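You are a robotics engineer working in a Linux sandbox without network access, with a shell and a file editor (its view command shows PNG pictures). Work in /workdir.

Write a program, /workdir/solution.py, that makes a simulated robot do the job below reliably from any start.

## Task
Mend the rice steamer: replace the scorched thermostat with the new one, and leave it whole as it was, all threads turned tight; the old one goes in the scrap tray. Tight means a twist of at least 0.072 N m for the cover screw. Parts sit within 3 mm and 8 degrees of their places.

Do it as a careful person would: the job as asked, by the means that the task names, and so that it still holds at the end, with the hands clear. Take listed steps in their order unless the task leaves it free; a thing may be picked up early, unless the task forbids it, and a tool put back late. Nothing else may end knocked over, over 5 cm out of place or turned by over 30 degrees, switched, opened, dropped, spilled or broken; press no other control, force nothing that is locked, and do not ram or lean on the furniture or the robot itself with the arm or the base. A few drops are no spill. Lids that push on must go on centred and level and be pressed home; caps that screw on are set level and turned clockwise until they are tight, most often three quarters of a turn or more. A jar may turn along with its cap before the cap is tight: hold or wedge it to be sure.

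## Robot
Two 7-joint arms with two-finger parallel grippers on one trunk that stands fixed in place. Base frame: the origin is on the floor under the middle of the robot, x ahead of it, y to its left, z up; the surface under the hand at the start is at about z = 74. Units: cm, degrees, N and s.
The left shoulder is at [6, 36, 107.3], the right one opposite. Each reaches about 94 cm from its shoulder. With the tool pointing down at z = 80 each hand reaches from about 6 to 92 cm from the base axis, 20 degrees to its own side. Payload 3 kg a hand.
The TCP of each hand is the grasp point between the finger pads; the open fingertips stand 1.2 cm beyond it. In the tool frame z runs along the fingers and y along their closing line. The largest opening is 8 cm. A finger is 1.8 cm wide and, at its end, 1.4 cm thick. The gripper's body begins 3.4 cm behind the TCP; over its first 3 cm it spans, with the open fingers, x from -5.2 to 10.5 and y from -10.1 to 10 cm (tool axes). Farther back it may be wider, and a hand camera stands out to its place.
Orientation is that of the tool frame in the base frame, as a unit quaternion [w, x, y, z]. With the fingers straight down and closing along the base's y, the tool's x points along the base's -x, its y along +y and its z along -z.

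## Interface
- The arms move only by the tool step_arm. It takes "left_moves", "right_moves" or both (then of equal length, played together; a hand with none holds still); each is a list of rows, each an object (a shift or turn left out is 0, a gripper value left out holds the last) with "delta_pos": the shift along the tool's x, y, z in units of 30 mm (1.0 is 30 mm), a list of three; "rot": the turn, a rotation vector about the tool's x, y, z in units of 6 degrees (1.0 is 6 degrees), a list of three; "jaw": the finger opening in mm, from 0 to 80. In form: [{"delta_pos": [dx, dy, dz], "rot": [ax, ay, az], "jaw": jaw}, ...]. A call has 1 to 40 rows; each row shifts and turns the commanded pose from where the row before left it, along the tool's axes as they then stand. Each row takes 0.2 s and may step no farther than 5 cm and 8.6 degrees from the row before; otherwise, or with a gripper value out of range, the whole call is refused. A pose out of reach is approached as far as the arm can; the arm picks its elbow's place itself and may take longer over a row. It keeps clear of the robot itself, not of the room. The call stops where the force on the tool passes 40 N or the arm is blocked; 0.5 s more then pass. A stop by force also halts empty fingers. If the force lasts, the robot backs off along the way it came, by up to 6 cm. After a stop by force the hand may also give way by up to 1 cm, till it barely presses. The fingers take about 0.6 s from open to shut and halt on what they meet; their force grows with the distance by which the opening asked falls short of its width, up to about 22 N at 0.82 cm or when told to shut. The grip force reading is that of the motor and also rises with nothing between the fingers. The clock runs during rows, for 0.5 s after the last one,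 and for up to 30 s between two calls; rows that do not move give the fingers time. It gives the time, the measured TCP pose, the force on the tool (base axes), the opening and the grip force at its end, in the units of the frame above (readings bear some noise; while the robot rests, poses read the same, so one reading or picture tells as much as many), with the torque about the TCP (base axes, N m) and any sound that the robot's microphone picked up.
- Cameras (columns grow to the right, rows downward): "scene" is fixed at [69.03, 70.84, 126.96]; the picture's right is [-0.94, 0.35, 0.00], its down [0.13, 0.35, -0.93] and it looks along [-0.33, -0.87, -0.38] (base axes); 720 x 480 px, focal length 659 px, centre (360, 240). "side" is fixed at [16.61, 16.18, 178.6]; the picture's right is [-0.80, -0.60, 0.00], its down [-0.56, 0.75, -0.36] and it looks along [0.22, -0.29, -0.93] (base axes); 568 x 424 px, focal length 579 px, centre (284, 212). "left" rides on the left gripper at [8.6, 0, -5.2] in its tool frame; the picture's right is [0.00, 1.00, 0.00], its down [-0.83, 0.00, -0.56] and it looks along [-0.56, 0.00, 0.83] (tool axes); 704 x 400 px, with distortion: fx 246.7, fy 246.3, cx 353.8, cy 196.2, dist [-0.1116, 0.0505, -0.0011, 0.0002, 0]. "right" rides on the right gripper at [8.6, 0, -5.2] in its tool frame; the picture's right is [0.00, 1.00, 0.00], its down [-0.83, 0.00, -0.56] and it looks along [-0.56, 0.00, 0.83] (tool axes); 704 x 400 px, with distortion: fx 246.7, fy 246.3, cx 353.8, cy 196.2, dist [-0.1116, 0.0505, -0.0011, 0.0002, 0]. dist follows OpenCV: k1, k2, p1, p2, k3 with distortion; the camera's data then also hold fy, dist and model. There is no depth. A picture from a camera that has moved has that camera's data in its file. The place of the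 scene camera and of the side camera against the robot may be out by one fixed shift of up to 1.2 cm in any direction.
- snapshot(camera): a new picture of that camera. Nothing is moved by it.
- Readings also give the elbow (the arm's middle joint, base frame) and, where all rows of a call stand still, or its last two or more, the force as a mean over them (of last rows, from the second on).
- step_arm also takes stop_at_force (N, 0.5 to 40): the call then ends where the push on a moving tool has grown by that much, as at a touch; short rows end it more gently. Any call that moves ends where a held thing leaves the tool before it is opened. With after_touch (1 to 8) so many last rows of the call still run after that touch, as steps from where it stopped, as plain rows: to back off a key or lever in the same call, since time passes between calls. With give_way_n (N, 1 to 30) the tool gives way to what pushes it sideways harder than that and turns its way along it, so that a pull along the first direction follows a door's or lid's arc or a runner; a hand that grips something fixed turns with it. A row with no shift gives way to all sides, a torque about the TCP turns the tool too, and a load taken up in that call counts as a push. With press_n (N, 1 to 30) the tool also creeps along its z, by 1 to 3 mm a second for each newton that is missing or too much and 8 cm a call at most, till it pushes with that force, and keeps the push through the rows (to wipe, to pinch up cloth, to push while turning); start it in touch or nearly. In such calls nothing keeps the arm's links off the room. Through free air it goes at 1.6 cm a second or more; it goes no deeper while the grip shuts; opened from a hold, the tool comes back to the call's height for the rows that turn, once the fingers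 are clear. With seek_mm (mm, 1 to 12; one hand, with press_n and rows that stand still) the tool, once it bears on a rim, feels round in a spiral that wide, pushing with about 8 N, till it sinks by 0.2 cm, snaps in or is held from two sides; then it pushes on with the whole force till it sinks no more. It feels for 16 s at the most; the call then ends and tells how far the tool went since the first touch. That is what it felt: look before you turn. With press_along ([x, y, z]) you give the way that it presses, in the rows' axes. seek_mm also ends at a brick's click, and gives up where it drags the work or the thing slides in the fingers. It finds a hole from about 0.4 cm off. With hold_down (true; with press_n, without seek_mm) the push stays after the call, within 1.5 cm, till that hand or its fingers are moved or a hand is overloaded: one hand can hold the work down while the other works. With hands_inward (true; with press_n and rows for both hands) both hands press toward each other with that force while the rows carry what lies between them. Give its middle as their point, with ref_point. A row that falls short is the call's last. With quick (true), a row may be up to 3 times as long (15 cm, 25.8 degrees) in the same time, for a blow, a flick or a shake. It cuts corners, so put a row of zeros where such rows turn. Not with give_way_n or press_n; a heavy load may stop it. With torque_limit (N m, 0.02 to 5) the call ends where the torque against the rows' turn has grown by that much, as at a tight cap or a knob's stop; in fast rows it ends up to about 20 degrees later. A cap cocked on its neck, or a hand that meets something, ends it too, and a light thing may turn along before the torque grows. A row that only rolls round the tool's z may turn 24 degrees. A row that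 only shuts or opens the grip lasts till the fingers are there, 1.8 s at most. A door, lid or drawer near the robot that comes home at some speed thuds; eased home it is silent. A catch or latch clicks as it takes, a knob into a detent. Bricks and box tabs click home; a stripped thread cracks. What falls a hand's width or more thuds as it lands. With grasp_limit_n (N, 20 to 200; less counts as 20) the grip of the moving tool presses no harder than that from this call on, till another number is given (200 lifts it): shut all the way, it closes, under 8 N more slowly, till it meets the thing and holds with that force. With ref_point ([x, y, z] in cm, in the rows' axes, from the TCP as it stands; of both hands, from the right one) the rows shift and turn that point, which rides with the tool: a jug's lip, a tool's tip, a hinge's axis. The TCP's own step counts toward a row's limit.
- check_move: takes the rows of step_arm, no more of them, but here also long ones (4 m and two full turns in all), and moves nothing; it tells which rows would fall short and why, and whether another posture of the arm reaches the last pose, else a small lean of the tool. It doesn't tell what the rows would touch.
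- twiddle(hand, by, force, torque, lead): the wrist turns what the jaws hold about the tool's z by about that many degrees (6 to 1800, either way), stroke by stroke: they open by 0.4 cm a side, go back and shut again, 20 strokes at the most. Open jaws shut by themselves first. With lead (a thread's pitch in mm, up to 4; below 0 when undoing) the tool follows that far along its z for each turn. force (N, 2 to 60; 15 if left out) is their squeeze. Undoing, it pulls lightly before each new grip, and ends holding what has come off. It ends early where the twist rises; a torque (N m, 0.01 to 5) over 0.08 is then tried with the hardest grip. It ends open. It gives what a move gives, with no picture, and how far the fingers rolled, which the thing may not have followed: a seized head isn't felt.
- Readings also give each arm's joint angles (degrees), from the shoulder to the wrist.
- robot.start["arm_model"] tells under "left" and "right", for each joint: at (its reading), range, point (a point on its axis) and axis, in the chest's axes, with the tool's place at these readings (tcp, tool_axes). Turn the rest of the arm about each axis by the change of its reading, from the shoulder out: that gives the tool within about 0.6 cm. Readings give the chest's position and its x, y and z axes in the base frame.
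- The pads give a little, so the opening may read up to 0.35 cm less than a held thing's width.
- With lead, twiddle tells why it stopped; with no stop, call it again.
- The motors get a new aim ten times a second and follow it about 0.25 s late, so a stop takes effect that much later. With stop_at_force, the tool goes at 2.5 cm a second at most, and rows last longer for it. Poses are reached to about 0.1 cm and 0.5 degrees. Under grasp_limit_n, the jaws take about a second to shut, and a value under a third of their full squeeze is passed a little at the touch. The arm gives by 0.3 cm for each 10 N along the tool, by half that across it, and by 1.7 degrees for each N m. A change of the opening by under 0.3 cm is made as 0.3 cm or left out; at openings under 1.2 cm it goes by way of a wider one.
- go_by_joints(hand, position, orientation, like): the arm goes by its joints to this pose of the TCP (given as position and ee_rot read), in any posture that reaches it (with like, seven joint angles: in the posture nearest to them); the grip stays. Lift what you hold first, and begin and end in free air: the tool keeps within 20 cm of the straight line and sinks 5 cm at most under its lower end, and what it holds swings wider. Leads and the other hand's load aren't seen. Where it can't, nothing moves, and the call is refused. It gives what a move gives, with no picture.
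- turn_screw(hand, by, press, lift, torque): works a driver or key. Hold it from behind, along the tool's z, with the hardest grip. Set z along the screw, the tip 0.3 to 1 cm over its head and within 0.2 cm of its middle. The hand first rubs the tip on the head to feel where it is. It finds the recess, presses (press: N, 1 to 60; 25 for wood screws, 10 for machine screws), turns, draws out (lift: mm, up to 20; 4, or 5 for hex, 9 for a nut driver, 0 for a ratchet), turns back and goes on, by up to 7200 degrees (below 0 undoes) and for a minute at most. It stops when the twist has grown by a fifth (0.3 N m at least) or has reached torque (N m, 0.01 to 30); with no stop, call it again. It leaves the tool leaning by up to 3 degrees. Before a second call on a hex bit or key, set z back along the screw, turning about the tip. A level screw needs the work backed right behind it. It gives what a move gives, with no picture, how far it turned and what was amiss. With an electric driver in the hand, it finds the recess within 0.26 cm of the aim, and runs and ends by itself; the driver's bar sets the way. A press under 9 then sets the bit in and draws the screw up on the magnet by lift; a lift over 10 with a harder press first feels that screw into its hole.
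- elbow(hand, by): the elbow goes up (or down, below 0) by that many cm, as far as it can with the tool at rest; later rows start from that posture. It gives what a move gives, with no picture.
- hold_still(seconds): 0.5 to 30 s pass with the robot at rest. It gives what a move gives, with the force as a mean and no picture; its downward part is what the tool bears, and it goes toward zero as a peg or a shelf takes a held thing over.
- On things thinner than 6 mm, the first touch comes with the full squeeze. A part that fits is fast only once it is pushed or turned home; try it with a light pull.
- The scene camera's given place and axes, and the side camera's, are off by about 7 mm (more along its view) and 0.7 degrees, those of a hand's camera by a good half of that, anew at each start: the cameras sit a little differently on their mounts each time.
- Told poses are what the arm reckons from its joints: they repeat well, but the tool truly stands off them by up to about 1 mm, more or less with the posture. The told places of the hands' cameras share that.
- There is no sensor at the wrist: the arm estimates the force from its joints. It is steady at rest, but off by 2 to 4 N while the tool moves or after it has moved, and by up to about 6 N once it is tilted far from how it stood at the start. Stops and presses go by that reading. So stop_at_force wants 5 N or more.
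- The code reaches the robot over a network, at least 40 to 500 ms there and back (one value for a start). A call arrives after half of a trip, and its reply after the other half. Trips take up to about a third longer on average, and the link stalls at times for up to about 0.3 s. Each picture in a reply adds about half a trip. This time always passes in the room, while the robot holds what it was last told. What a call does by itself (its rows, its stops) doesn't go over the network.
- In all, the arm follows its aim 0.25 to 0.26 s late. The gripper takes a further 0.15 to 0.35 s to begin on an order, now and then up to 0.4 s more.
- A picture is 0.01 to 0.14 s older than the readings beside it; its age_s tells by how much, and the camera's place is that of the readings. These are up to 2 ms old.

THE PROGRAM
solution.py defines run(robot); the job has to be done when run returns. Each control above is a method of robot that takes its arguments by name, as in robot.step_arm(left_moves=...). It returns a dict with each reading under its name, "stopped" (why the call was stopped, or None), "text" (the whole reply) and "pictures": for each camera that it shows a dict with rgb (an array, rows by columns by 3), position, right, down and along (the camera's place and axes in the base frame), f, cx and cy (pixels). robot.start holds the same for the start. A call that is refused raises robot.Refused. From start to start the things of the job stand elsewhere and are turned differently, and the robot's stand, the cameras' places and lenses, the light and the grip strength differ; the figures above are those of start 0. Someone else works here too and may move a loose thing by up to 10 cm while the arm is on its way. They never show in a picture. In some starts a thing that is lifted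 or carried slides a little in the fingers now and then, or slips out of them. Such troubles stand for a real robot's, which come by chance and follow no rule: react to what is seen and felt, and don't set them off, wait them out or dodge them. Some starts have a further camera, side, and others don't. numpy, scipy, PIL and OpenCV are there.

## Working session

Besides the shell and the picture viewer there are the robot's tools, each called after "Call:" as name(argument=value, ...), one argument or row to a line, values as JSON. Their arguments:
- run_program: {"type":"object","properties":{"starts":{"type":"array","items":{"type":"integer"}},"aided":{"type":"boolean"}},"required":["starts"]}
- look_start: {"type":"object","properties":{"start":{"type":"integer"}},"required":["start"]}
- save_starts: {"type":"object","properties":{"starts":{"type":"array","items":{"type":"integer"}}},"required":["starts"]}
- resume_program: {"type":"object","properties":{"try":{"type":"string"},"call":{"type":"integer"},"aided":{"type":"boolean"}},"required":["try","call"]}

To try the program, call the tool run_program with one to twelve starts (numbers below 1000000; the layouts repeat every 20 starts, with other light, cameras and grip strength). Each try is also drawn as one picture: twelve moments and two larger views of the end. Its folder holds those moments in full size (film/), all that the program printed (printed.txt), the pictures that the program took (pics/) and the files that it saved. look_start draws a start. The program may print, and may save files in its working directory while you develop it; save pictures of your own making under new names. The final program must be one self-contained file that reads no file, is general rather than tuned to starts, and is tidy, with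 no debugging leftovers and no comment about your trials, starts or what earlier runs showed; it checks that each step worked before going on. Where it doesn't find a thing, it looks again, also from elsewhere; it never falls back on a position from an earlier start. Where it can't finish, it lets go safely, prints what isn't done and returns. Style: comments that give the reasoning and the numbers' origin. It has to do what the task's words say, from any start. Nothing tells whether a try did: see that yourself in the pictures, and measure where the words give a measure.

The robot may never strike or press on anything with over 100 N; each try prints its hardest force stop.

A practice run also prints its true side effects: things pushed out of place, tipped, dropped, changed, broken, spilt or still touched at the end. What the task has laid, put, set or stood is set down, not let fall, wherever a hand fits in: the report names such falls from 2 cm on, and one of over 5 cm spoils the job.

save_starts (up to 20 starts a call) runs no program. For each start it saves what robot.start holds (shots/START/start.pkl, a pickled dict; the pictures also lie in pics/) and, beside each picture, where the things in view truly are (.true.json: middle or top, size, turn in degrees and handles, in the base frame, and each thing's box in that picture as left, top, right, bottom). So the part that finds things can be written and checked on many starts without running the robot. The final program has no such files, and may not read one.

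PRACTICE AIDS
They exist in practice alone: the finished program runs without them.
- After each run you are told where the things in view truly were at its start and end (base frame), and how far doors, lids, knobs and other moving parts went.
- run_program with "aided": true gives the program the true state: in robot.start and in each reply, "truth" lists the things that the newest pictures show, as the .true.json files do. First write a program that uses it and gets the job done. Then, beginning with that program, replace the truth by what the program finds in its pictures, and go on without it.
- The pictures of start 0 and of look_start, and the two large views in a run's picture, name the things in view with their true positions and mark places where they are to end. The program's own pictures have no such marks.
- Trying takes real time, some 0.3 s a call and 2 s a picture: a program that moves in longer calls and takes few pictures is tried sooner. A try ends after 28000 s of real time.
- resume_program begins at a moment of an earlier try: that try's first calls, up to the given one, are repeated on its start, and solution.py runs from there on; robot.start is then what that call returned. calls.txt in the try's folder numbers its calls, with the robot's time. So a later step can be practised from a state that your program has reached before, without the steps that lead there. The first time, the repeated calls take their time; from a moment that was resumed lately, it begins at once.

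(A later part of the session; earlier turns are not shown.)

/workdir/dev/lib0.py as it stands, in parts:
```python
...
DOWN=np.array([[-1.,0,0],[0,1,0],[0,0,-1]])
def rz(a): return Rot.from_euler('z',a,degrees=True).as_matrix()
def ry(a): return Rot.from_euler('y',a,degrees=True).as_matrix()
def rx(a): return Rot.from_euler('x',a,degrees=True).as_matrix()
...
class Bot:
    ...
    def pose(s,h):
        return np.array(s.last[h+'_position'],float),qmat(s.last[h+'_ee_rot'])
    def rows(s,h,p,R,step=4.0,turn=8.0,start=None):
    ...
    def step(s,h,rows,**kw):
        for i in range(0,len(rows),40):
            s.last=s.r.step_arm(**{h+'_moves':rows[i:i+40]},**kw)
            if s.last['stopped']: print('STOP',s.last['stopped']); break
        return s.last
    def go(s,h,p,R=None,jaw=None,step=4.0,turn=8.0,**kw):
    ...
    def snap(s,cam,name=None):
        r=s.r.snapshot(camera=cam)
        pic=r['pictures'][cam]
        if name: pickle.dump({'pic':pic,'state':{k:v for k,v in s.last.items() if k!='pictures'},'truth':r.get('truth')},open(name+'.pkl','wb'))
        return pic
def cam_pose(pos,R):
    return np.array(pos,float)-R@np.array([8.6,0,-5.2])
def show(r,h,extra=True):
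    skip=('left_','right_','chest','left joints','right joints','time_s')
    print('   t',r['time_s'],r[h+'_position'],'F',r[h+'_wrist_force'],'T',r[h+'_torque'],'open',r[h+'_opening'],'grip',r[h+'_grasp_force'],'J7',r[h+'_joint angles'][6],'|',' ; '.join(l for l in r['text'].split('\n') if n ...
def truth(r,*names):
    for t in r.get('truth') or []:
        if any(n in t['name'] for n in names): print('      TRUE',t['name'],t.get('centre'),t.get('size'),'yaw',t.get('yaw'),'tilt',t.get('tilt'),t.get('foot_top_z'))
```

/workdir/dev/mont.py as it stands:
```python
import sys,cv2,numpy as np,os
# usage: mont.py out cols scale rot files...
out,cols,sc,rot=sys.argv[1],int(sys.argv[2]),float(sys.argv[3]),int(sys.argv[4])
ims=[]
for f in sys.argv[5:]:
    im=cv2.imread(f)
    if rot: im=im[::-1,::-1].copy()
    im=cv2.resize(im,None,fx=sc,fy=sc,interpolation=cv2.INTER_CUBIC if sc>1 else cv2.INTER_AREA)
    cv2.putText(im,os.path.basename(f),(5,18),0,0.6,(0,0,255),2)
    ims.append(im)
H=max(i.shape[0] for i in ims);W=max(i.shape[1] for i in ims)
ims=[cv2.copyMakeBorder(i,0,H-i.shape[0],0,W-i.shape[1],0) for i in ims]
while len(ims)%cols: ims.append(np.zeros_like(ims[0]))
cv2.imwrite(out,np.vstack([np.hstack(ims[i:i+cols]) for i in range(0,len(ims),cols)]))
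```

Call:
resume_program(
  try="runs/005_start0",
  call=25,
  aided=true,
)

```text
start 0: the program ran to its end; ended at 435 s after 160 calls; force stops 0; side effects: rc screw is still touched; picture: runs/008_start0/film.png
truly, at the start (base frame, cm): new thermostat middle [55.3, -11.5, 77.1], turned 156.0 degrees; rice steamer bottom cover middle [47.8, 8.5, 90.7], turned -90.0 degrees; cover screw middle [47.8, 16.1, 89.9], turned -90.0 degrees; cover screw middle [47.8, 0.9, 89.9], turned -90.0 degrees; scrap top [37.8, -17.0, 75.6], turned -90.0 degrees; upturned rice steamer middle [46.7, 8.5, 82.9], turned -90.0 degrees; rice steamer job board middle [44.8, 8.5, 75.1], turned -90.0 degrees; rice steamer leaflet middle [75.2, -21.4, 87.3], turned -86.0 degrees; scrap tray middle [37.8, -17.0, 76.6], turned -90.0 degrees; stubby screwdriver middle [31.8, 0.0, 76.8], turned -90.0 degrees
truly, at the end (base frame, cm): new thermostat middle [55.3, -11.5, 77.1], turned 156.0 degrees; rice steamer bottom cover middle [47.8, 8.7, 90.7], turned -90.0 degrees; cover screw middle [47.8, 16.3, 89.9], turned -104.0 degrees; cover screw middle [47.8, 1.1, 89.9], turned -90.0 degrees; scrap top [37.8, -17.0, 75.6], turned -90.0 degrees; upturned rice steamer middle [46.8, 8.7, 82.9], turned -90.0 degrees; rice steamer job board middle [44.8, 8.5, 75.1], turned -90.0 degrees; stubby screwdriver middle [31.8, 0.0, 76.8], turned -90.0 degrees; scrap tray middle [37.8, -17.0, 76.6], turned -90.0 degrees; rice steamer leaflet middle [75.2, -21.4, 87.3], turned -86.0 degrees
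jaw 16 mean thr 0.090 [4, 3, 4, 3, 4, 5, 6, 7, 8, 9, 10, 11, 12, 11, 10, 11, 10, 9, 10, 11, 12, 11, 12, 11, 10, 9, 10, 11, 10, 9, 10, 9, 10, 9, 8, 7, 8, 7, 6, 7, 6, 7, 8, 7, 6, 7, 6, 7] (-101.0, [47.8, 16.2, 89.9])
jaw 0 mean thr 0.118 [12, 11, 10, 9, 10, 11, 10, 11, 12, 13, 12, 11, 12, 13, 12, 13, 12, 11, 12, 11, 12, 11, 12, 13, 14, 13, 12, 11, 12, 11, 10, 11, 10, 11, 10, 11, 10, 11, 12, 11, 12, 11, 12, 13, 14, 13, 12, 11] (-106.0, [47.8, 16.2, 89.9])
jaw 7 grip 2.7 0.86 from -105.0 to (-105.0, [47.8, 16.2, 89.9])
jaw 6 grip 6.3 0.82 from -105.0 to (-105.0, [47.8, 16.2, 89.9])
jaw 5 grip 8.5 0.82 from -105.0 to (-105.0, [47.8, 16.2, 89.9])
jaw 4 grip 10.6 0.82 from -104.0 to (-104.0, [47.8, 16.2, 89.9])
jaw 2 grip 14.9 0.78 from -104.0 to (-104.0, [47.8, 16.2, 89.9])
jaw 0 grip 21.8 0.74 from -104.0 to (-104.0, [47.8, 16.3, 89.9])
```

```bash
cd /workdir; cat runs/004_start0/calls.txt | tail -7; cat dev/lib0.py > solution.py; cat >> solution.py <<'E'
def run(robot):
    b=Bot(robot)
    p,R=b.pose('left')
    b.go('left',[p[0],p[1],91.95],R,step=0.2)
    r=b.step('left',[{'jaw':20}]+[{}]*2); truth(r,'cover screw')
    b.go('left',[p[0],p[1],96],R)
    b.go('left',[47.8,1.0,96],DOWN)
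    a=(b.last['left_joint angles'][6]+190)
    R=DOWN@rz(a)
    b.step('left',[{'rot':[0,0,a/12/6]}]*12)
    b.go('left',[47.8,1.0,91.45],R,step=1)
    for i in range(8):
        r=b.step('left',[{'jaw':0},{}]+[{'rot':[0,0,-1]}]*(4 if i==0 else 0)+[{'rot':[0,0,-4],'delta_pos':[0,0,-0.08*24/360/3]}]*(11 if i==0 else 12))
        show(r,'left'); truth(r,'cover screw')
        if i<7: r=b.step('left',[{'jaw':16}]+[{'rot':[0,0,4]}]*12)
    r=b.step('left',[{'jaw':20}]+[{}]*2); truth(r,'cover screw')
    p,R=b.pose('left')
    b.go('left',[p[0],p[1],96],R)
    b.go('left',[47.8,8.6,96],DOWN,jaw=70); b.snap('left')
    b.go('left',[47.8,8.6,91.5],DOWN,step=1)
    r=b.step('left',[{'jaw':0},{},{}]); show(r,'left')
    r=b.go('left',[47.8,8.6,95],DOWN,step=0.3); show(r,'left'); b.snap('left'); truth(r,'cover')
    r=b.go('left',[52,33.5,95],DOWN,step=2); b.snap('left'); truth(r,'cover')
    R=ry(34)@DOWN
    b.go('right',cam_pose([47.8,5,112],R),R); b.snap('right','in1'); truth(robot.snapshot(camera='side'),'')
E
```

```text
21 81.5 s snapshot
22 140.6 s twiddle
23 140.8 s snapshot
24 185.2 s twiddle
25 185.5 s snapshot
26 187.5 s step_arm
27 187.7 s snapshot
```

Call:
resume_program(
  try="runs/004_start0",
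  call=25,
  aided=true,
)

```text
start 0: the program ran to its end; ended at 274 s after 34 calls; force stops 0; side effects: rc body was pushed out of place; picture: runs/009_start0/film.png
truly, at the start (base frame, cm): new thermostat middle [55.3, -11.5, 77.1], turned 156.0 degrees; rice steamer bottom cover middle [47.8, 8.5, 90.7], turned -90.0 degrees; cover screw middle [47.8, 16.1, 89.9], turned -90.0 degrees; cover screw middle [47.8, 0.9, 89.9], turned -90.0 degrees; scrap top [37.8, -17.0, 75.6], turned -90.0 degrees; upturned rice steamer middle [46.7, 8.5, 82.9], turned -90.0 degrees; rice steamer job board middle [44.8, 8.5, 75.1], turned -90.0 degrees; rice steamer leaflet middle [75.2, -21.4, 87.3], turned -86.0 degrees; scrap tray middle [37.8, -17.0, 76.6], turned -90.0 degrees; stubby screwdriver middle [31.8, 0.0, 76.8], turned -90.0 degrees
truly, at the end (base frame, cm): new thermostat middle [55.3, -11.5, 77.1], turned 156.0 degrees; rice steamer bottom cover middle [50.4, 16.4, 90.7], turned -86.0 degrees; cover screw middle [49.9, 24.0, 90.3], turned 156.0 degrees; cover screw middle [50.9, 8.9, 90.2], turned 34.0 degrees; scrap top [37.8, -17.0, 75.6], turned -90.0 degrees; upturned rice steamer middle [49.4, 16.4, 82.9], turned -86.0 degrees; rice steamer job board middle [44.8, 8.5, 75.1], turned -90.0 degrees; stubby screwdriver middle [31.8, 0.0, 76.8], turned -90.0 degrees; scrap tray middle [37.8, -17.0, 76.6], turned -90.0 degrees; rice steamer leaflet middle [75.2, -21.4, 87.3], turned -86.0 degrees
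.1] J [-37.4, 63.3, 91.4, 121.1, -66.1, 77.3, 74.5] t 258.7
left go [47.8  8.6 96. ] err [ 0.01 -0.03 -0.03] 0.28 F [0.8, -0.2, 0.8] J [-51.3, 63.3, 95.0, 129.9, -65.9, 76.7, 76.6] t 260.4
left go [47.8  8.6 91.5] err [-0.03 -0.01 -0.01] 0.36 F [0.7, -0.6, 0.4] J [-49.4, 64.5, 89.2, 130.9, -70.6, 73.3, 78.4] t 262.4
   t 264.1 [47.77, 8.64, 91.51] F [0.3, 0.1, -0.4] T [-0.12, 0.05, 0.05] open 3.94 grip 22.0 J7 78.4 | 
left go [47.8  8.6 95. ] err [ 0.02  0.06 -0.16] 0.26 F [0.0, 1.6, -10.8] J [-51.2, 63.0, 93.5, 130.3, -66.7, 75.2, 77.0] t 267.2
   t 267.2 [47.82, 8.66, 94.84] F [0.0, 1.6, -10.8] T [0.48, 0.36, -0.02] open 3.94 grip 21.5 J7 77.0 | 
      TRUE rice steamer bottom cover [47.8, 8.6, 93.7] [18.4, 18.4, 1.8] yaw -90.0 tilt 4 [92.2, 95.3]
      TRUE cover screw [47.8, 16.4, 93.4] [0.9, 0.9, 1.2] yaw 155.0 tilt 4 [92.8, 94.1]
      TRUE cover screw [47.9, 1.1, 92.4] [0.9, 0.9, 1.2] yaw 31.0 tilt 5 [91.8, 93.1]
STOP stopped in row 10 (left hand): the held thing left the tool; the commanded pose is now the measured one
left go [52.  33.5 95. ] err [-1.35 -7.7   0.22] 0.28 F [0.4, 0.0, 1.2] J [-77.8, 68.0, 98.2, 137.7, -69.1, 78.9, 59.4] t 270.1
      TRUE rice steamer bottom cover [50.4, 16.4, 90.7] [18.4, 18.4, 1.8] yaw -86.0 tilt 0 [89.8, 91.6]
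      TRUE cover screw [49.9, 24.0, 90.3] [0.9, 0.9, 1.2] yaw 156.0 tilt 0 [89.7, 90.9]
      TRUE cover screw [50.9, 8.9, 90.2] [0.9, 0.9, 1.2] yaw 34.0 tilt 0 [89.6, 90.8]
right go [ 52.02   5.   102.88] err [-0.03  0.09 -0.05] 0.18 F [0.2, -0.2, -1.4] J [21.6, 33.9, 18.7, 77.5, 10.6, 96.9, 38.3] t 273.0
      TRUE new thermostat [55.3, -11.5, 77.1] [3.8, 3.8, 3.9] yaw 156.0 tilt 0 [75.2, 79.1]
      TRUE rice steamer bottom cover [50.4, 16.4, 90.7] [18.4, 18.4, 1.8] yaw -86.0 tilt 0 [89.8, 91.6]
      TRUE cover screw [49.9, 24.0, 90.3] [0.9, 0.9, 1.2] yaw 156.0 tilt 0 [89.7, 90.9]
      TRUE cover screw [50.9, 8.9, 90.2] [0.9, 0.9, 1.2] yaw 34.0 tilt 0 [89.6, 90.8]
      TRUE scrap None [12.4, 10.4] yaw -90.0 tilt None None
      TRUE upturned rice steamer [49.4, 16.4, 82.9] [22.4, 20.7, 15.4] yaw -86.0 tilt 0 [75.2, 90.6]
      TRUE rice steamer job board [44.8, 8.5, 75.1] [72.0, 34.0, 2.2] yaw -90.0 tilt 0 [74.0, 76.2]
      TRUE stubby screwdriver [31.8, 0.0, 76.8] [9.5, 3.6, 3.3] yaw -90.0 tilt 0 [75.2, 78.5]
      TRUE scrap tray [37.8, -17.0, 76.6] [13.0, 11.0, 2.8] yaw -90.0 tilt 0 [75.2, 78.0]
      TRUE rice steamer leaflet [75.2, -21.4, 87.3] [42.0, 19.3, 26.5] yaw -86.0 tilt 0 [74.0, 100.5]
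```

```bash
cd /workdir; grep -E "TRUE cover screw \[47.[6-9], [01]\.|   t " runs/009_start0/printed.txt | cut -c1-130 | head -24; cat runs/009_start0/calls.txt | tail -14 | tr '\n' ';'
```

```text
   t 201.9 [47.84, 1.03, 91.5] F [-0.6, 0.2, 0.8] T [0.03, 0.1, -0.02] open 0.74 grip 21.7 J7 95.7 | 
   t 209.5 [47.8, 0.97, 91.57] F [0.5, -0.4, -2.0] T [-0.01, 0.2, 0.08] open 0.74 grip 21.7 J7 96.1 | 
   t 217.6 [47.82, 0.97, 91.69] F [0.8, -0.1, 0.9] T [0.11, 0.32, 0.01] open 0.78 grip 21.7 J7 95.9 | 
   t 226.0 [47.82, 1.0, 91.87] F [0.7, 1.2, 0.8] T [-0.08, 0.32, 0.06] open 0.78 grip 21.8 J7 96.2 | 
   t 232.0 [47.88, 1.01, 92.0] F [0.6, -0.1, 2.0] T [0.1, 0.43, 0.09] open 0.0 grip 17.1 J7 -96.9 | stopped in row 6 (left hand): 
   t 240.3 [47.85, 1.02, 92.1] F [0.6, 0.3, 0.6] T [-0.05, 0.13, 0.04] open 0.0 grip 17.4 J7 74.2 | 
   t 248.1 [47.87, 1.0, 92.19] F [0.3, 0.0, 0.5] T [0.02, 0.18, 0.02] open 0.0 grip 17.3 J7 75.9 | 
   t 256.1 [47.85, 1.04, 92.33] F [-0.3, 0.0, 0.4] T [-0.11, 0.1, -0.1] open 0.0 grip 16.8 J7 75.9 | 
   t 264.1 [47.77, 8.64, 91.51] F [0.3, 0.1, -0.4] T [-0.12, 0.05, 0.05] open 3.94 grip 22.0 J7 78.4 | 
   t 267.2 [47.82, 8.66, 94.84] F [0.0, 1.6, -10.8] T [0.48, 0.36, -0.02] open 3.94 grip 21.5 J7 77.0 | 
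      TRUE cover screw [47.9, 1.1, 92.4] [0.9, 0.9, 1.2] yaw 31.0 tilt 5 [91.8, 93.1]
46 256.1 s step_arm;47 257.8 s step_arm;48 258.7 s step_arm;49 260.4 s step_arm;50 260.6 s snapshot;51 262.4 s step_arm;52 264.1 s step_arm;53 267.2 s step_arm;54 267.4 s snapshot;55 270.1 s step_arm;56 270.3 s snapshot;57 273.0 s step_arm;58 273.2 s snapshot;59 273.5 s snapshot;
```

```bash
cd /workdir; cat dev/lib0.py > solution.py; cat >> solution.py <<'E'
def run(robot):
    b=Bot(robot)
    b.go('left',[47.8,1.0,98],jaw=20)
    r=b.last=robot.go_by_joints(hand='left',position=[47.8,1.0,98],orientation=[0,0,1,0],like=[20,5,15,130,0,50,35]); show(r,'left'); print(r['left_joint angles'])
    b.go('left',[47.8,1.0,91.7],DOWN,step=1)
    b.go('left',[47.8,1.0,91.7],DOWN,step=1)
    for i in range(2):
        r=b.last=robot.twiddle(hand='left',by=-1400,force=30,lead=-0.8); show(r,'left'); truth(r,'cover screw')
        if r['left_opening']<1.1: break
    p,R=b.pose('left')
    b.go('left',[p[0],p[1],91.95],R,step=0.2)
    r=b.step('left',[{'jaw':20}]+[{}]*2); truth(r,'cover screw')
    b.go('left',[p[0],p[1],96],R)
    b.go('left',[47.8,8.6,96],DOWN,jaw=70); b.snap('left')
    b.go('left',[47.8,8.6,91.5],DOWN,step=1)
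    r=b.step('left',[{'jaw':0},{},{}]); show(r,'left')
    r=b.go('left',[47.8,8.6,95],DOWN,step=0.3); show(r,'left'); b.snap('left'); truth(r,'cover')
    r=b.go('left',[52,33.5,95],DOWN,step=2); b.snap('left'); truth(r,'cover')
    R=ry(34)@DOWN
    b.go('right',cam_pose([47.8,5,112],R),R); b.snap('right','in1'); truth(robot.snapshot(camera='side'),'')
E
```

```text
(no output)
```

Call:
resume_program(
  try="runs/009_start0",
  call=46,
  aided=true,
)

```text
start 0: the program ran to its end; ended at 356 s after 19 calls; force stops 0; side effects: rc cover is still touched; picture: runs/010_start0/film.png
truly, at the start (base frame, cm): new thermostat middle [55.3, -11.5, 77.1], turned 156.0 degrees; rice steamer bottom cover middle [47.8, 8.5, 90.7], turned -90.0 degrees; cover screw middle [47.8, 16.1, 89.9], turned -90.0 degrees; cover screw middle [47.8, 0.9, 89.9], turned -90.0 degrees; scrap top [37.8, -17.0, 75.6], turned -90.0 degrees; upturned rice steamer middle [46.7, 8.5, 82.9], turned -90.0 degrees; rice steamer job board middle [44.8, 8.5, 75.1], turned -90.0 degrees; rice steamer leaflet middle [75.2, -21.4, 87.3], turned -86.0 degrees; scrap tray middle [37.8, -17.0, 76.6], turned -90.0 degrees; stubby screwdriver middle [31.8, 0.0, 76.8], turned -90.0 degrees
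truly, at the end (base frame, cm): new thermostat middle [55.3, -11.5, 77.1], turned 156.0 degrees; thermostat spring middle [47.7, 8.6, 87.6], turned -90.0 degrees; switch lever middle [44.4, 8.5, 88.8], turned -90.0 degrees; rice steamer bottom cover middle [51.9, 33.4, 94.0], turned -89.0 degrees; cover screw middle [51.7, 41.0, 93.1], turned 156.0 degrees; cover screw middle [52.0, 25.8, 93.3], turned -94.0 degrees; scorched thermostat middle [47.7, 8.6, 87.1], turned -90.0 degrees; scrap top [37.8, -17.0, 75.6], turned -90.0 degrees; upturned rice steamer middle [46.7, 8.6, 82.9], turned -90.0 degrees; rice steamer job board middle [44.8, 8.5, 75.1], turned -90.0 degrees; stubby screwdriver middle [31.8, 0.0, 76.8], turned -90.0 degrees; scrap tray middle [37.8, -17.0, 76.6], turned -90.0 degrees; rice steamer leaflet middle [75.2, -21.4, 87.3], turned -86.0 degrees
, 135.5, 0.2, 43.6, 33.2] t 341.0
left go [47.8  8.6 91.5] err [0.01 0.01 0.02] 0.36 F [-0.1, -0.2, 0.2] J [25.0, 6.0, 8.2, 136.9, -1.8, 37.3, 34.5] t 343.1
   t 345.0 [47.81, 8.6, 91.53] F [-0.5, -0.6, 0.4] T [-0.08, -0.08, 0.09] open 3.94 grip 21.5 J7 34.6 | 
left go [47.8  8.6 95. ] err [-0.02  0.05  0.  ] 0.36 F [0.1, -0.1, -1.0] J [24.9, 1.9, 8.4, 135.9, -0.8, 42.4, 33.7] t 348.1
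   t 348.1 [47.78, 8.65, 95.0] F [0.1, -0.1, -1.0] T [0.0, 0.11, -0.2] open 3.94 grip 22.0 J7 33.7 | 
      TRUE rice steamer bottom cover [47.8, 8.6, 94.2] [18.4, 18.4, 1.8] yaw -90.0 tilt 0 [93.2, 95.1]
      TRUE cover screw [47.7, 16.2, 93.3] [0.9, 0.9, 1.2] yaw 155.0 tilt 0 [92.7, 93.9]
      TRUE cover screw [47.8, 1.0, 93.4] [0.9, 0.9, 1.2] yaw -95.0 tilt 0 [92.8, 94.0]
left go [52.  33.5 95. ] err [-0.16 -0.03 -0.21] 0.6 F [0.4, -0.9, -0.5] J [9.9, -4.2, -6.8, 144.0, -0.3, 39.9, 3.6] t 351.7
      TRUE rice steamer bottom cover [51.8, 33.5, 93.9] [18.4, 18.4, 1.8] yaw -89.0 tilt 1 [92.9, 95.0]
      TRUE cover screw [51.7, 41.0, 93.0] [0.9, 0.9, 1.2] yaw 156.0 tilt 1 [92.4, 93.6]
      TRUE cover screw [52.0, 25.8, 93.2] [0.9, 0.9, 1.2] yaw -94.0 tilt 1 [92.6, 93.8]
right go [ 52.02   5.   102.88] err [-0.08 -0.02  0.13] 0.25 F [0.2, 2.0, -1.4] J [21.4, 33.7, 18.7, 77.6, 10.9, 97.0, 38.2] t 355.3
      TRUE new thermostat [55.3, -11.5, 77.1] [3.8, 3.8, 3.9] yaw 156.0 tilt 0 [75.2, 79.1]
      TRUE thermostat spring [47.7, 8.6, 87.6] [2.4, 2.4, 1.2] yaw -90.0 tilt 0 [87.0, 88.2]
      TRUE switch lever [44.4, 8.5, 88.8] [1.8, 9.4, 1.2] yaw -90.0 tilt 0 [88.2, 89.4]
      TRUE rice steamer bottom cover [51.9, 33.4, 94.0] [18.4, 18.4, 1.8] yaw -89.0 tilt 1 [92.9, 95.0]
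      TRUE cover screw [51.7, 41.0, 93.1] [0.9, 0.9, 1.2] yaw 156.0 tilt 1 [92.5, 93.7]
      TRUE cover screw [52.0, 25.8, 93.3] [0.9, 0.9, 1.2] yaw -94.0 tilt 1 [92.7, 93.9]
      TRUE scorched thermostat [47.7, 8.6, 87.1] [3.8, 3.8, 3.9] yaw -90.0 tilt 0 [85.2, 89.1]
      TRUE scrap None [12.4, 10.4] yaw -90.0 tilt None None
      TRUE upturned rice steamer [46.7, 8.6, 82.9] [22.4, 20.7, 15.4] yaw -90.0 tilt 0 [75.2, 90.6]
      TRUE rice steamer job board [44.8, 8.5, 75.1] [72.0, 34.0, 2.2] yaw -90.0 tilt 0 [74.0, 76.2]
      TRUE stubby screwdriver [31.8, 0.0, 76.8] [9.5, 3.6, 3.3] yaw -90.0 tilt 0 [75.2, 78.5]
      TRUE scrap tray [37.8, -17.0, 76.6] [13.0, 11.0, 2.8] yaw -90.0 tilt 0 [75.2, 78.0]
      TRUE rice steamer leaflet [75.2, -21.4, 87.3] [42.0, 19.3, 26.5] yaw -86.0 tilt 0 [74.0, 100.5]
```

```bash
cd /workdir; cat > dev/cam.py <<'E'
import numpy as np, cv2, json
def load(path):
    d=json.load(open(path[:-4]+'.json')); d['rgb']=cv2.imread(path)[:,:,::-1].copy(); return d
def project(pic,P):
    P=np.asarray(P,float)-np.array(pic['position'])
    z=P@np.array(pic['along']); x=P@np.array(pic['right'])/z; y=P@np.array(pic['down'])/z
    if 'dist' in pic:
        k1,k2,p1,p2,k3=pic['dist']; r2=x*x+y*y; g=1+r2*(k1+r2*(k2+r2*k3))
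        x,y=x*g+2*p1*x*y+p2*(r2+2*x*x), y*g+p1*(r2+2*y*y)+2*p2*x*y
    return np.stack([pic['cx']+pic['f']*x,pic['cy']+pic.get('fy',pic['f'])*y],-1)
def ray(pic,uv):
    K=np.array([[pic['f'],0,pic['cx']],[0,pic.get('fy',pic['f']),pic['cy']],[0,0,1]])
    n=cv2.undistortPointsIter(np.array(uv,float).reshape(-1,1,2),K,np.array(pic.get('dist',[0]*5),float),None,None,(3,50,1e-7)).reshape(-1,2)
    d=n[:,:1]*np.array(pic['right'])+n[:,1:]*np.array(pic['down'])+np.array(pic['along'])
    return d/np.linalg.norm(d,axis=1,keepdims=True)
def hit(pic,uv,z):
    d=ray(pic,uv); o=np.array(pic['position']); return o+d*((z-o[2])/d[:,2:])
def ortho(pic,c,half,z,res,grid=1):
    hx,hy=half if hasattr(half,'__len__') else (half,half)
    xs=c[0]+hx-np.arange(int(2*hx/res))*res; ys=c[1]+hy-np.arange(int(2*hy/res))*res
    X,Y=np.meshgrid(xs,ys,indexing='ij')
    uv=project(pic,np.stack([X,Y,np.full_like(X,z)],-1)).astype(np.float32)
    im=cv2.remap(pic['rgb'],uv[...,0],uv[...,1],cv2.INTER_CUBIC)[:,:,::-1].copy()
    if grid:
        for x in np.arange(np.ceil(xs[-1]/grid)*grid,xs[0],grid):
            v=int(round((xs[0]-x)/res)); cv2.line(im,(0,v),(8,v),(255,0,0)); cv2.putText(im,'%g'%x,(10,v+4),0,0.35,(255,0,0))
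            for y in np.arange(np.ceil(ys[-1]/grid)*grid,ys[0],grid):
                u=int(round((ys[0]-y)/res)); cv2.circle(im,(u,v),1,(255,0,0),-1)
        for y in np.arange(np.ceil(ys[-1]/grid)*grid,ys[0],grid):
            u=int(round((ys[0]-y)/res)); cv2.line(im,(u,0),(u,8),(255,0,0)); cv2.putText(im,'%g'%y,(u-6,18),0,0.35,(255,0,0))
    return im
E
cd dev; python3 -c "
from cam import *
a=ortho(load('../runs/002_start0/pics/041_left.png'),(44,28),(18,20),76.2,0.045,2)
b=ortho(load('../runs/002_start0/pics/038_left.png'),(34,6),(9,13),76.2,0.03,1)[:,:866]
b=cv2.copyMakeBorder(b,0,a.shape[0]-b.shape[0],0,0,0)
cv2.imwrite('/tmp/a.png',np.hstack([a,b]))
"; cd ..; cat dev/lib0.py > solution.py; cat >> solution.py <<'E'
def run(robot):
    b=Bot(robot)
    r=b.go('left',[50.8,33,79],DOWN,step=2)
    r=b.go('left',[50.8,33,76],DOWN,step=0.3,stop_at_force=6); show(r,'left')
    r=b.step('left',[{'jaw':70},{}]); truth(r,'cover')
    b.go('left',[48,33,100],DOWN); truth(b.last,'cover'); b.snap('left')
    R=ry(34)@DOWN
    b.go('right',cam_pose([47,8.6,104],R),R); b.snap('right')
    b.go('right',[47.8,8.6,94],DOWN); b.snap('right')
    R=rz(90)@DOWN
    b.go('right',[47.8,8.6,98],R); b.go('right',[47.8,8.6,93],R); b.snap('right')
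    b.go('right',[45,8.6,93],R); b.snap('right')
    b.go('right',[42,8.6,93],R); b.snap('right')
    b.go('right',[45,0,100],R)
E
```

```text
(no output)
```

View /tmp/a.png

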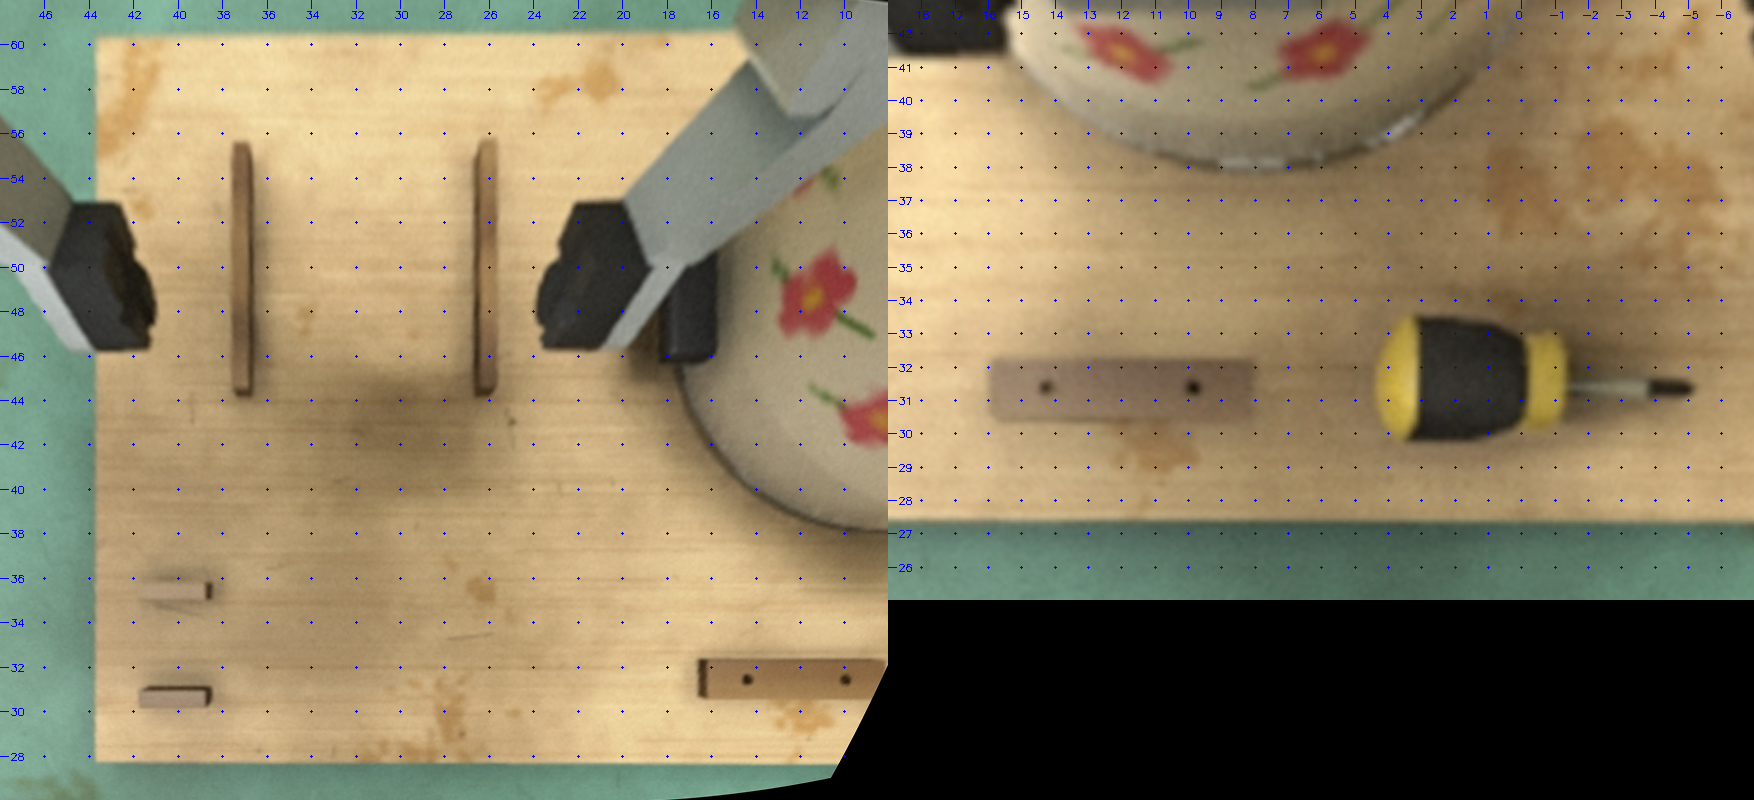

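```bash
cd /workdir; sed -i 's/50.8,33,/50.3,32,/g' solution.py; tail -1 runs/010_start0/calls.txt
```

```text
65 355.8 s snapshot
```

Call:
resume_program(
  try="runs/010_start0",
  call=65,
  aided=true,
)

```text
start 0: the program ran to its end; ended at 378 s after 17 calls; force stops 0; side effects: none; picture: runs/011_start0/film.png
truly, at the start (base frame, cm): new thermostat middle [55.3, -11.5, 77.1], turned 156.0 degrees; rice steamer bottom cover middle [47.8, 8.5, 90.7], turned -90.0 degrees; cover screw middle [47.8, 16.1, 89.9], turned -90.0 degrees; cover screw middle [47.8, 0.9, 89.9], turned -90.0 degrees; scrap top [37.8, -17.0, 75.6], turned -90.0 degrees; upturned rice steamer middle [46.7, 8.5, 82.9], turned -90.0 degrees; rice steamer job board middle [44.8, 8.5, 75.1], turned -90.0 degrees; rice steamer leaflet middle [75.2, -21.4, 87.3], turned -86.0 degrees; scrap tray middle [37.8, -17.0, 76.6], turned -90.0 degrees; stubby screwdriver middle [31.8, 0.0, 76.8], turned -90.0 degrees
truly, at the end (base frame, cm): new thermostat middle [55.3, -11.5, 77.1], turned 156.0 degrees; thermostat spring middle [47.7, 8.7, 87.6], turned -90.0 degrees; switch lever middle [44.4, 8.7, 88.8], turned -90.0 degrees; rice steamer bottom cover middle [50.3, 32.0, 77.1], turned -90.0 degrees; scorched thermostat middle [47.7, 8.7, 87.1], turned -91.0 degrees; scrap top [37.8, -17.0, 75.6], turned -90.0 degrees; upturned rice steamer middle [46.7, 8.7, 82.9], turned -90.0 degrees; rice steamer job board middle [44.8, 8.5, 75.1], turned -90.0 degrees; stubby screwdriver middle [31.8, 0.0, 76.8], turned -90.0 degrees; scrap tray middle [37.8, -17.0, 76.6], turned -90.0 degrees; rice steamer leaflet middle [75.2, -21.4, 87.3], turned -86.0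 degrees
left go [50.3 32.  79. ] err [ 0.    0.   -0.02] 0.32 F [0.5, -0.2, 0.0] J [9.2, 18.5, -3.3, 146.6, 4.7, 14.9, 1.4] t 358.5
STOP stopped in row 5 (left hand): the force on the tool changed by as much as was asked; the commanded pose now lies on the row's line, as far along as the tool got
left go [50.3 32.  76. ] err [ 0.02 -0.01  2.15] 0.41 F [0.4, -1.0, 0.2] J [10.1, 20.1, -4.0, 146.2, 4.0, 13.8, 2.3] t 360.3
   t 360.3 [50.32, 31.99, 78.15] F [0.4, -1.0, 0.2] T [0.15, 0.25, -0.01] open 3.94 grip 21.8 J7 2.3 | stopped in row 5 (left hand): the force on the tool changed by as much as was asked; the commanded pose now lies on the row's line, as far along as the tool got
      TRUE rice steamer bottom cover [50.3, 32.0, 77.1] [18.4, 18.4, 1.8] yaw -90.0 tilt 0 [76.2, 78.0]
      TRUE cover screw [50.3, 39.7, 76.3] [0.9, 0.9, 1.2] yaw 154.0 tilt 0 [75.7, 76.9]
      TRUE cover screw [50.3, 24.3, 76.3] [0.9, 0.9, 1.2] yaw -95.0 tilt 0 [75.7, 76.9]
left go [ 48.  33. 100.] err [-0.15 -0.07 -0.03] 0.38 F [0.8, -0.2, -0.2] J [9.6, -16.6, -5.5, 148.1, -2.0, 48.4, 6.0] t 363.7
      TRUE rice steamer bottom cover [50.3, 32.0, 77.1] [18.4, 18.4, 1.8] yaw -90.0 tilt 0 [76.2, 78.0]
      TRUE cover screw [50.3, 39.7, 76.3] [0.9, 0.9, 1.2] yaw 154.0 tilt 0 [75.7, 76.9]
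      TRUE cover screw [50.3, 24.3, 76.3] [0.9, 0.9, 1.2] yaw -95.0 tilt 0 [75.7, 76.9]
right go [51.22  8.6  94.88] err [-0.06 -0.01  0.11] 0.37 F [1.8, -0.4, -0.2] J [24.7, 40.6, 18.6, 78.5, 10.1, 88.4, 39.0] t 366.1
right go [47.8  8.6 94. ] err [ 0.03  0.01 -0.04] 0.32 F [0.3, -0.4, 2.0] J [33.3, 20.2, 14.3, 112.4, -6.7, 48.3, 51.2] t 368.3
right go [47.8  8.6 98. ] err [ 0.06 -0.04 -0.01] 0.14 F [1.0, 0.4, 1.3] J [21.4, 18.1, 27.2, 110.8, -10.3, 53.4, -36.3] t 371.7
right go [47.8  8.6 93. ] err [-0.08  0.    0.08] 0.34 F [0.2, -0.2, 2.2] J [22.5, 22.4, 25.9, 112.8, -13.1, 47.7, -34.1] t 372.8
right go [45.   8.6 93. ] err [ 0.05 -0.01 -0.03] 0.2 F [1.0, 1.1, 1.3] J [22.9, 19.6, 26.9, 117.1, -12.5, 45.9, -33.0] t 374.1
right go [42.   8.6 93. ] err [-0.08 -0.04  0.04] 0.2 F [1.6, 1.2, 1.0] J [23.6, 16.5, 28.2, 121.5, -11.2, 44.4, -31.2] t 375.3
right go [ 45.   0. 100.] err [ 0.06  0.12 -0.04] 0.5 F [1.3, 0.6, 0.1] J [15.3, 2.5, 27.5, 127.0, -1.0, 51.0, -46.7] t 377.7
```

```bash
cd /workdir; cd runs/011_start0/pics; ls *.png;  python3 /workdir/dev/mont.py /tmp/a.png 2 1.4 1 $(ls 0*.png | tail -6)
```

```text
083_side.png
088_left.png
090_right.png
092_right.png
095_right.png
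098_right.png
100_right.png
```

View /tmp/a.png

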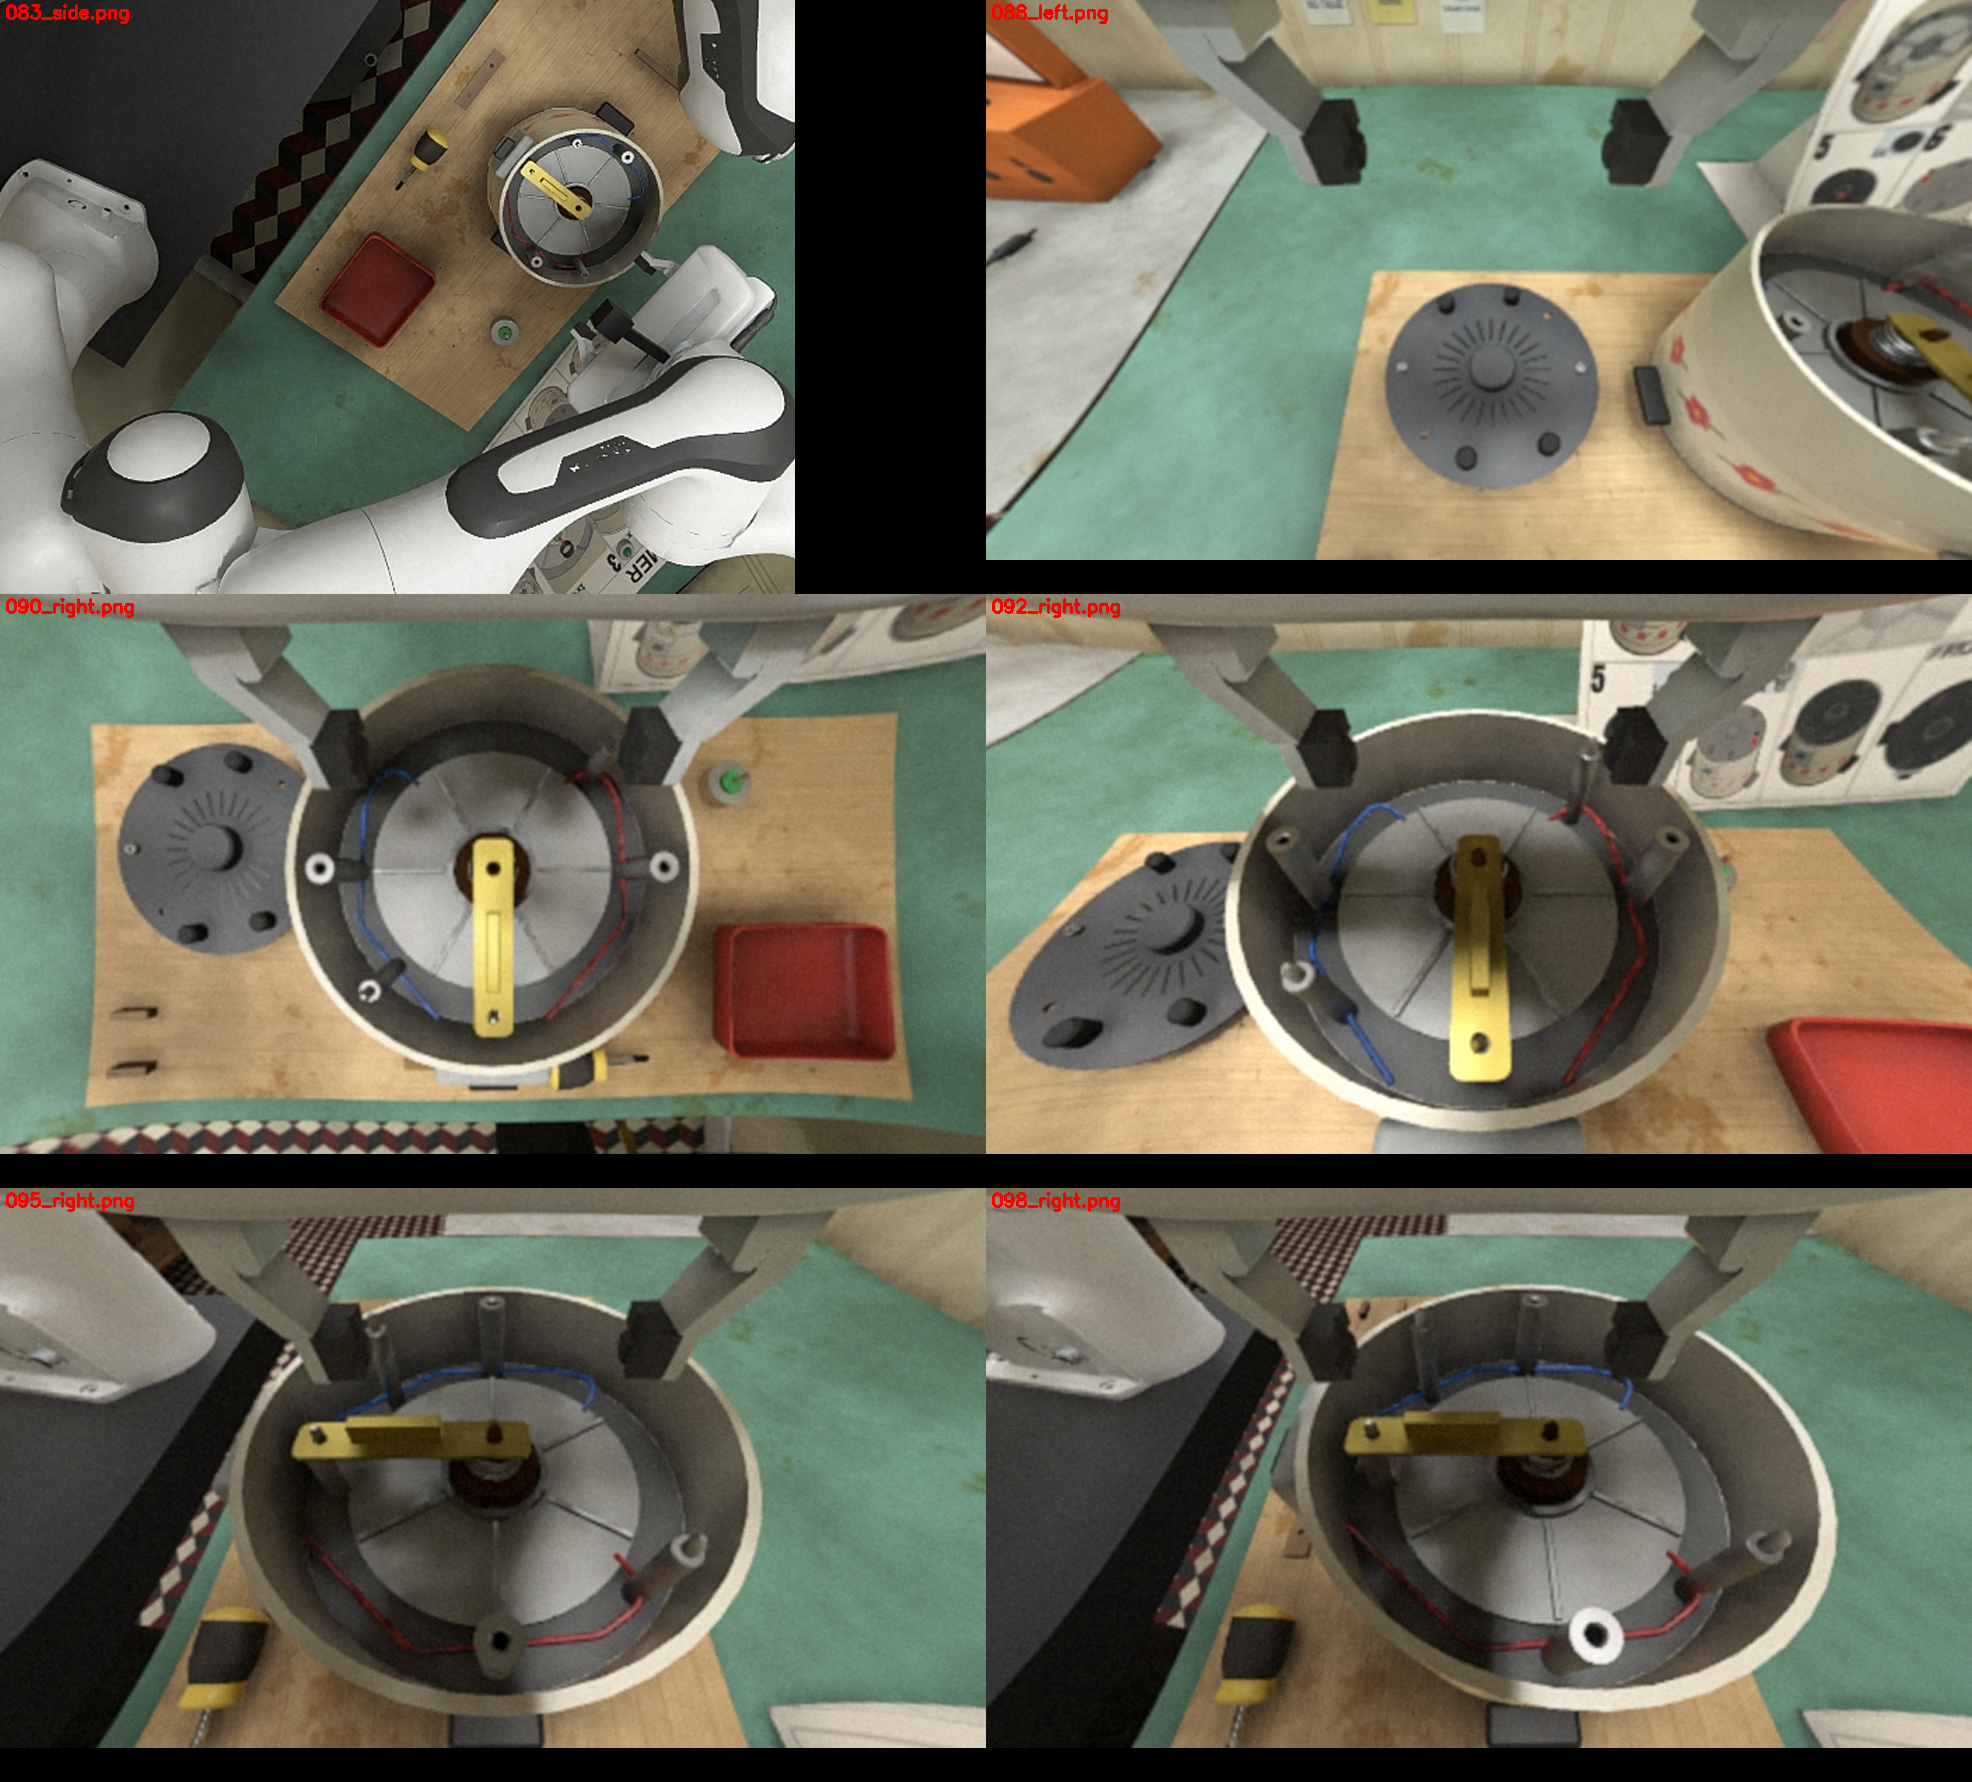

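```bash
cd /workdir; cat >> dev/lib0.py <<'E'
def settle(b,h,p,R,n=2):
    for i in range(n):
        b.step(h,b.rows(h,np.array(p,float),R))
    p1,R1=b.pose(h); print('   settle',h,(p1-p).round(2),round(np.degrees(Rot.from_matrix(R1.T@R).magnitude()),2))
E
cat dev/lib0.py > solution.py; cat >> solution.py <<'E'
def run(robot):
    b=Bot(robot)
    RA=rz(90)@DOWN
    b.go('right',[31.8,-2.6,100],RA,jaw=25)
    b.go('right',[31.8,-2.6,82],RA); b.snap('right')
    b.go('right',[31.8,-2.6,76.85],RA,step=1); settle(b,'right',[31.8,-2.6,76.85],RA,1)
    r=b.step('right',[{'jaw':0},{}]); show(r,'right'); truth(r,'driver')
    r=b.go('right',[31.8,-2.6,100],RA,step=2); truth(r,'driver'); b.snap('right')
    RA=rx(45)@RA; pa=np.array([45,0,108.])
    r=b.go('right',pa,RA); truth(r,'driver')
    RB=rx(-45)@rz(-90)@DOWN; d=RA[:,0]
    pb=pa-d*5.0
    b.go('left',pb-d*12,RB,jaw=55); b.snap('left')
    b.go('left',pb-d*5,RB); b.snap('left')
    b.go('left',pb,RB,step=1); b.snap('left'); b.snap('scene'); b.snap('side')
    r=b.step('left',[{'jaw':0},{}]); show(r,'left'); truth(r,'driver')
    r=b.step('right',[{'jaw':30},{}]); truth(r,'driver')
    b.go('right',pa-RA[:,2]*8,RA); truth(b.last,'driver');  b.snap('left')
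    b.go('right',[45,-25,112],DOWN)
    b.go('left',[47.8,16.1,104],DOWN); truth(b.last,'driver');  b.snap('left')
    b.go('left',[47.8,16.1,99],DOWN); settle(b,'left',[47.8,16.1,99],DOWN); truth(b.last,'driver');  b.snap('left')
E
```

```text
(no output)
```

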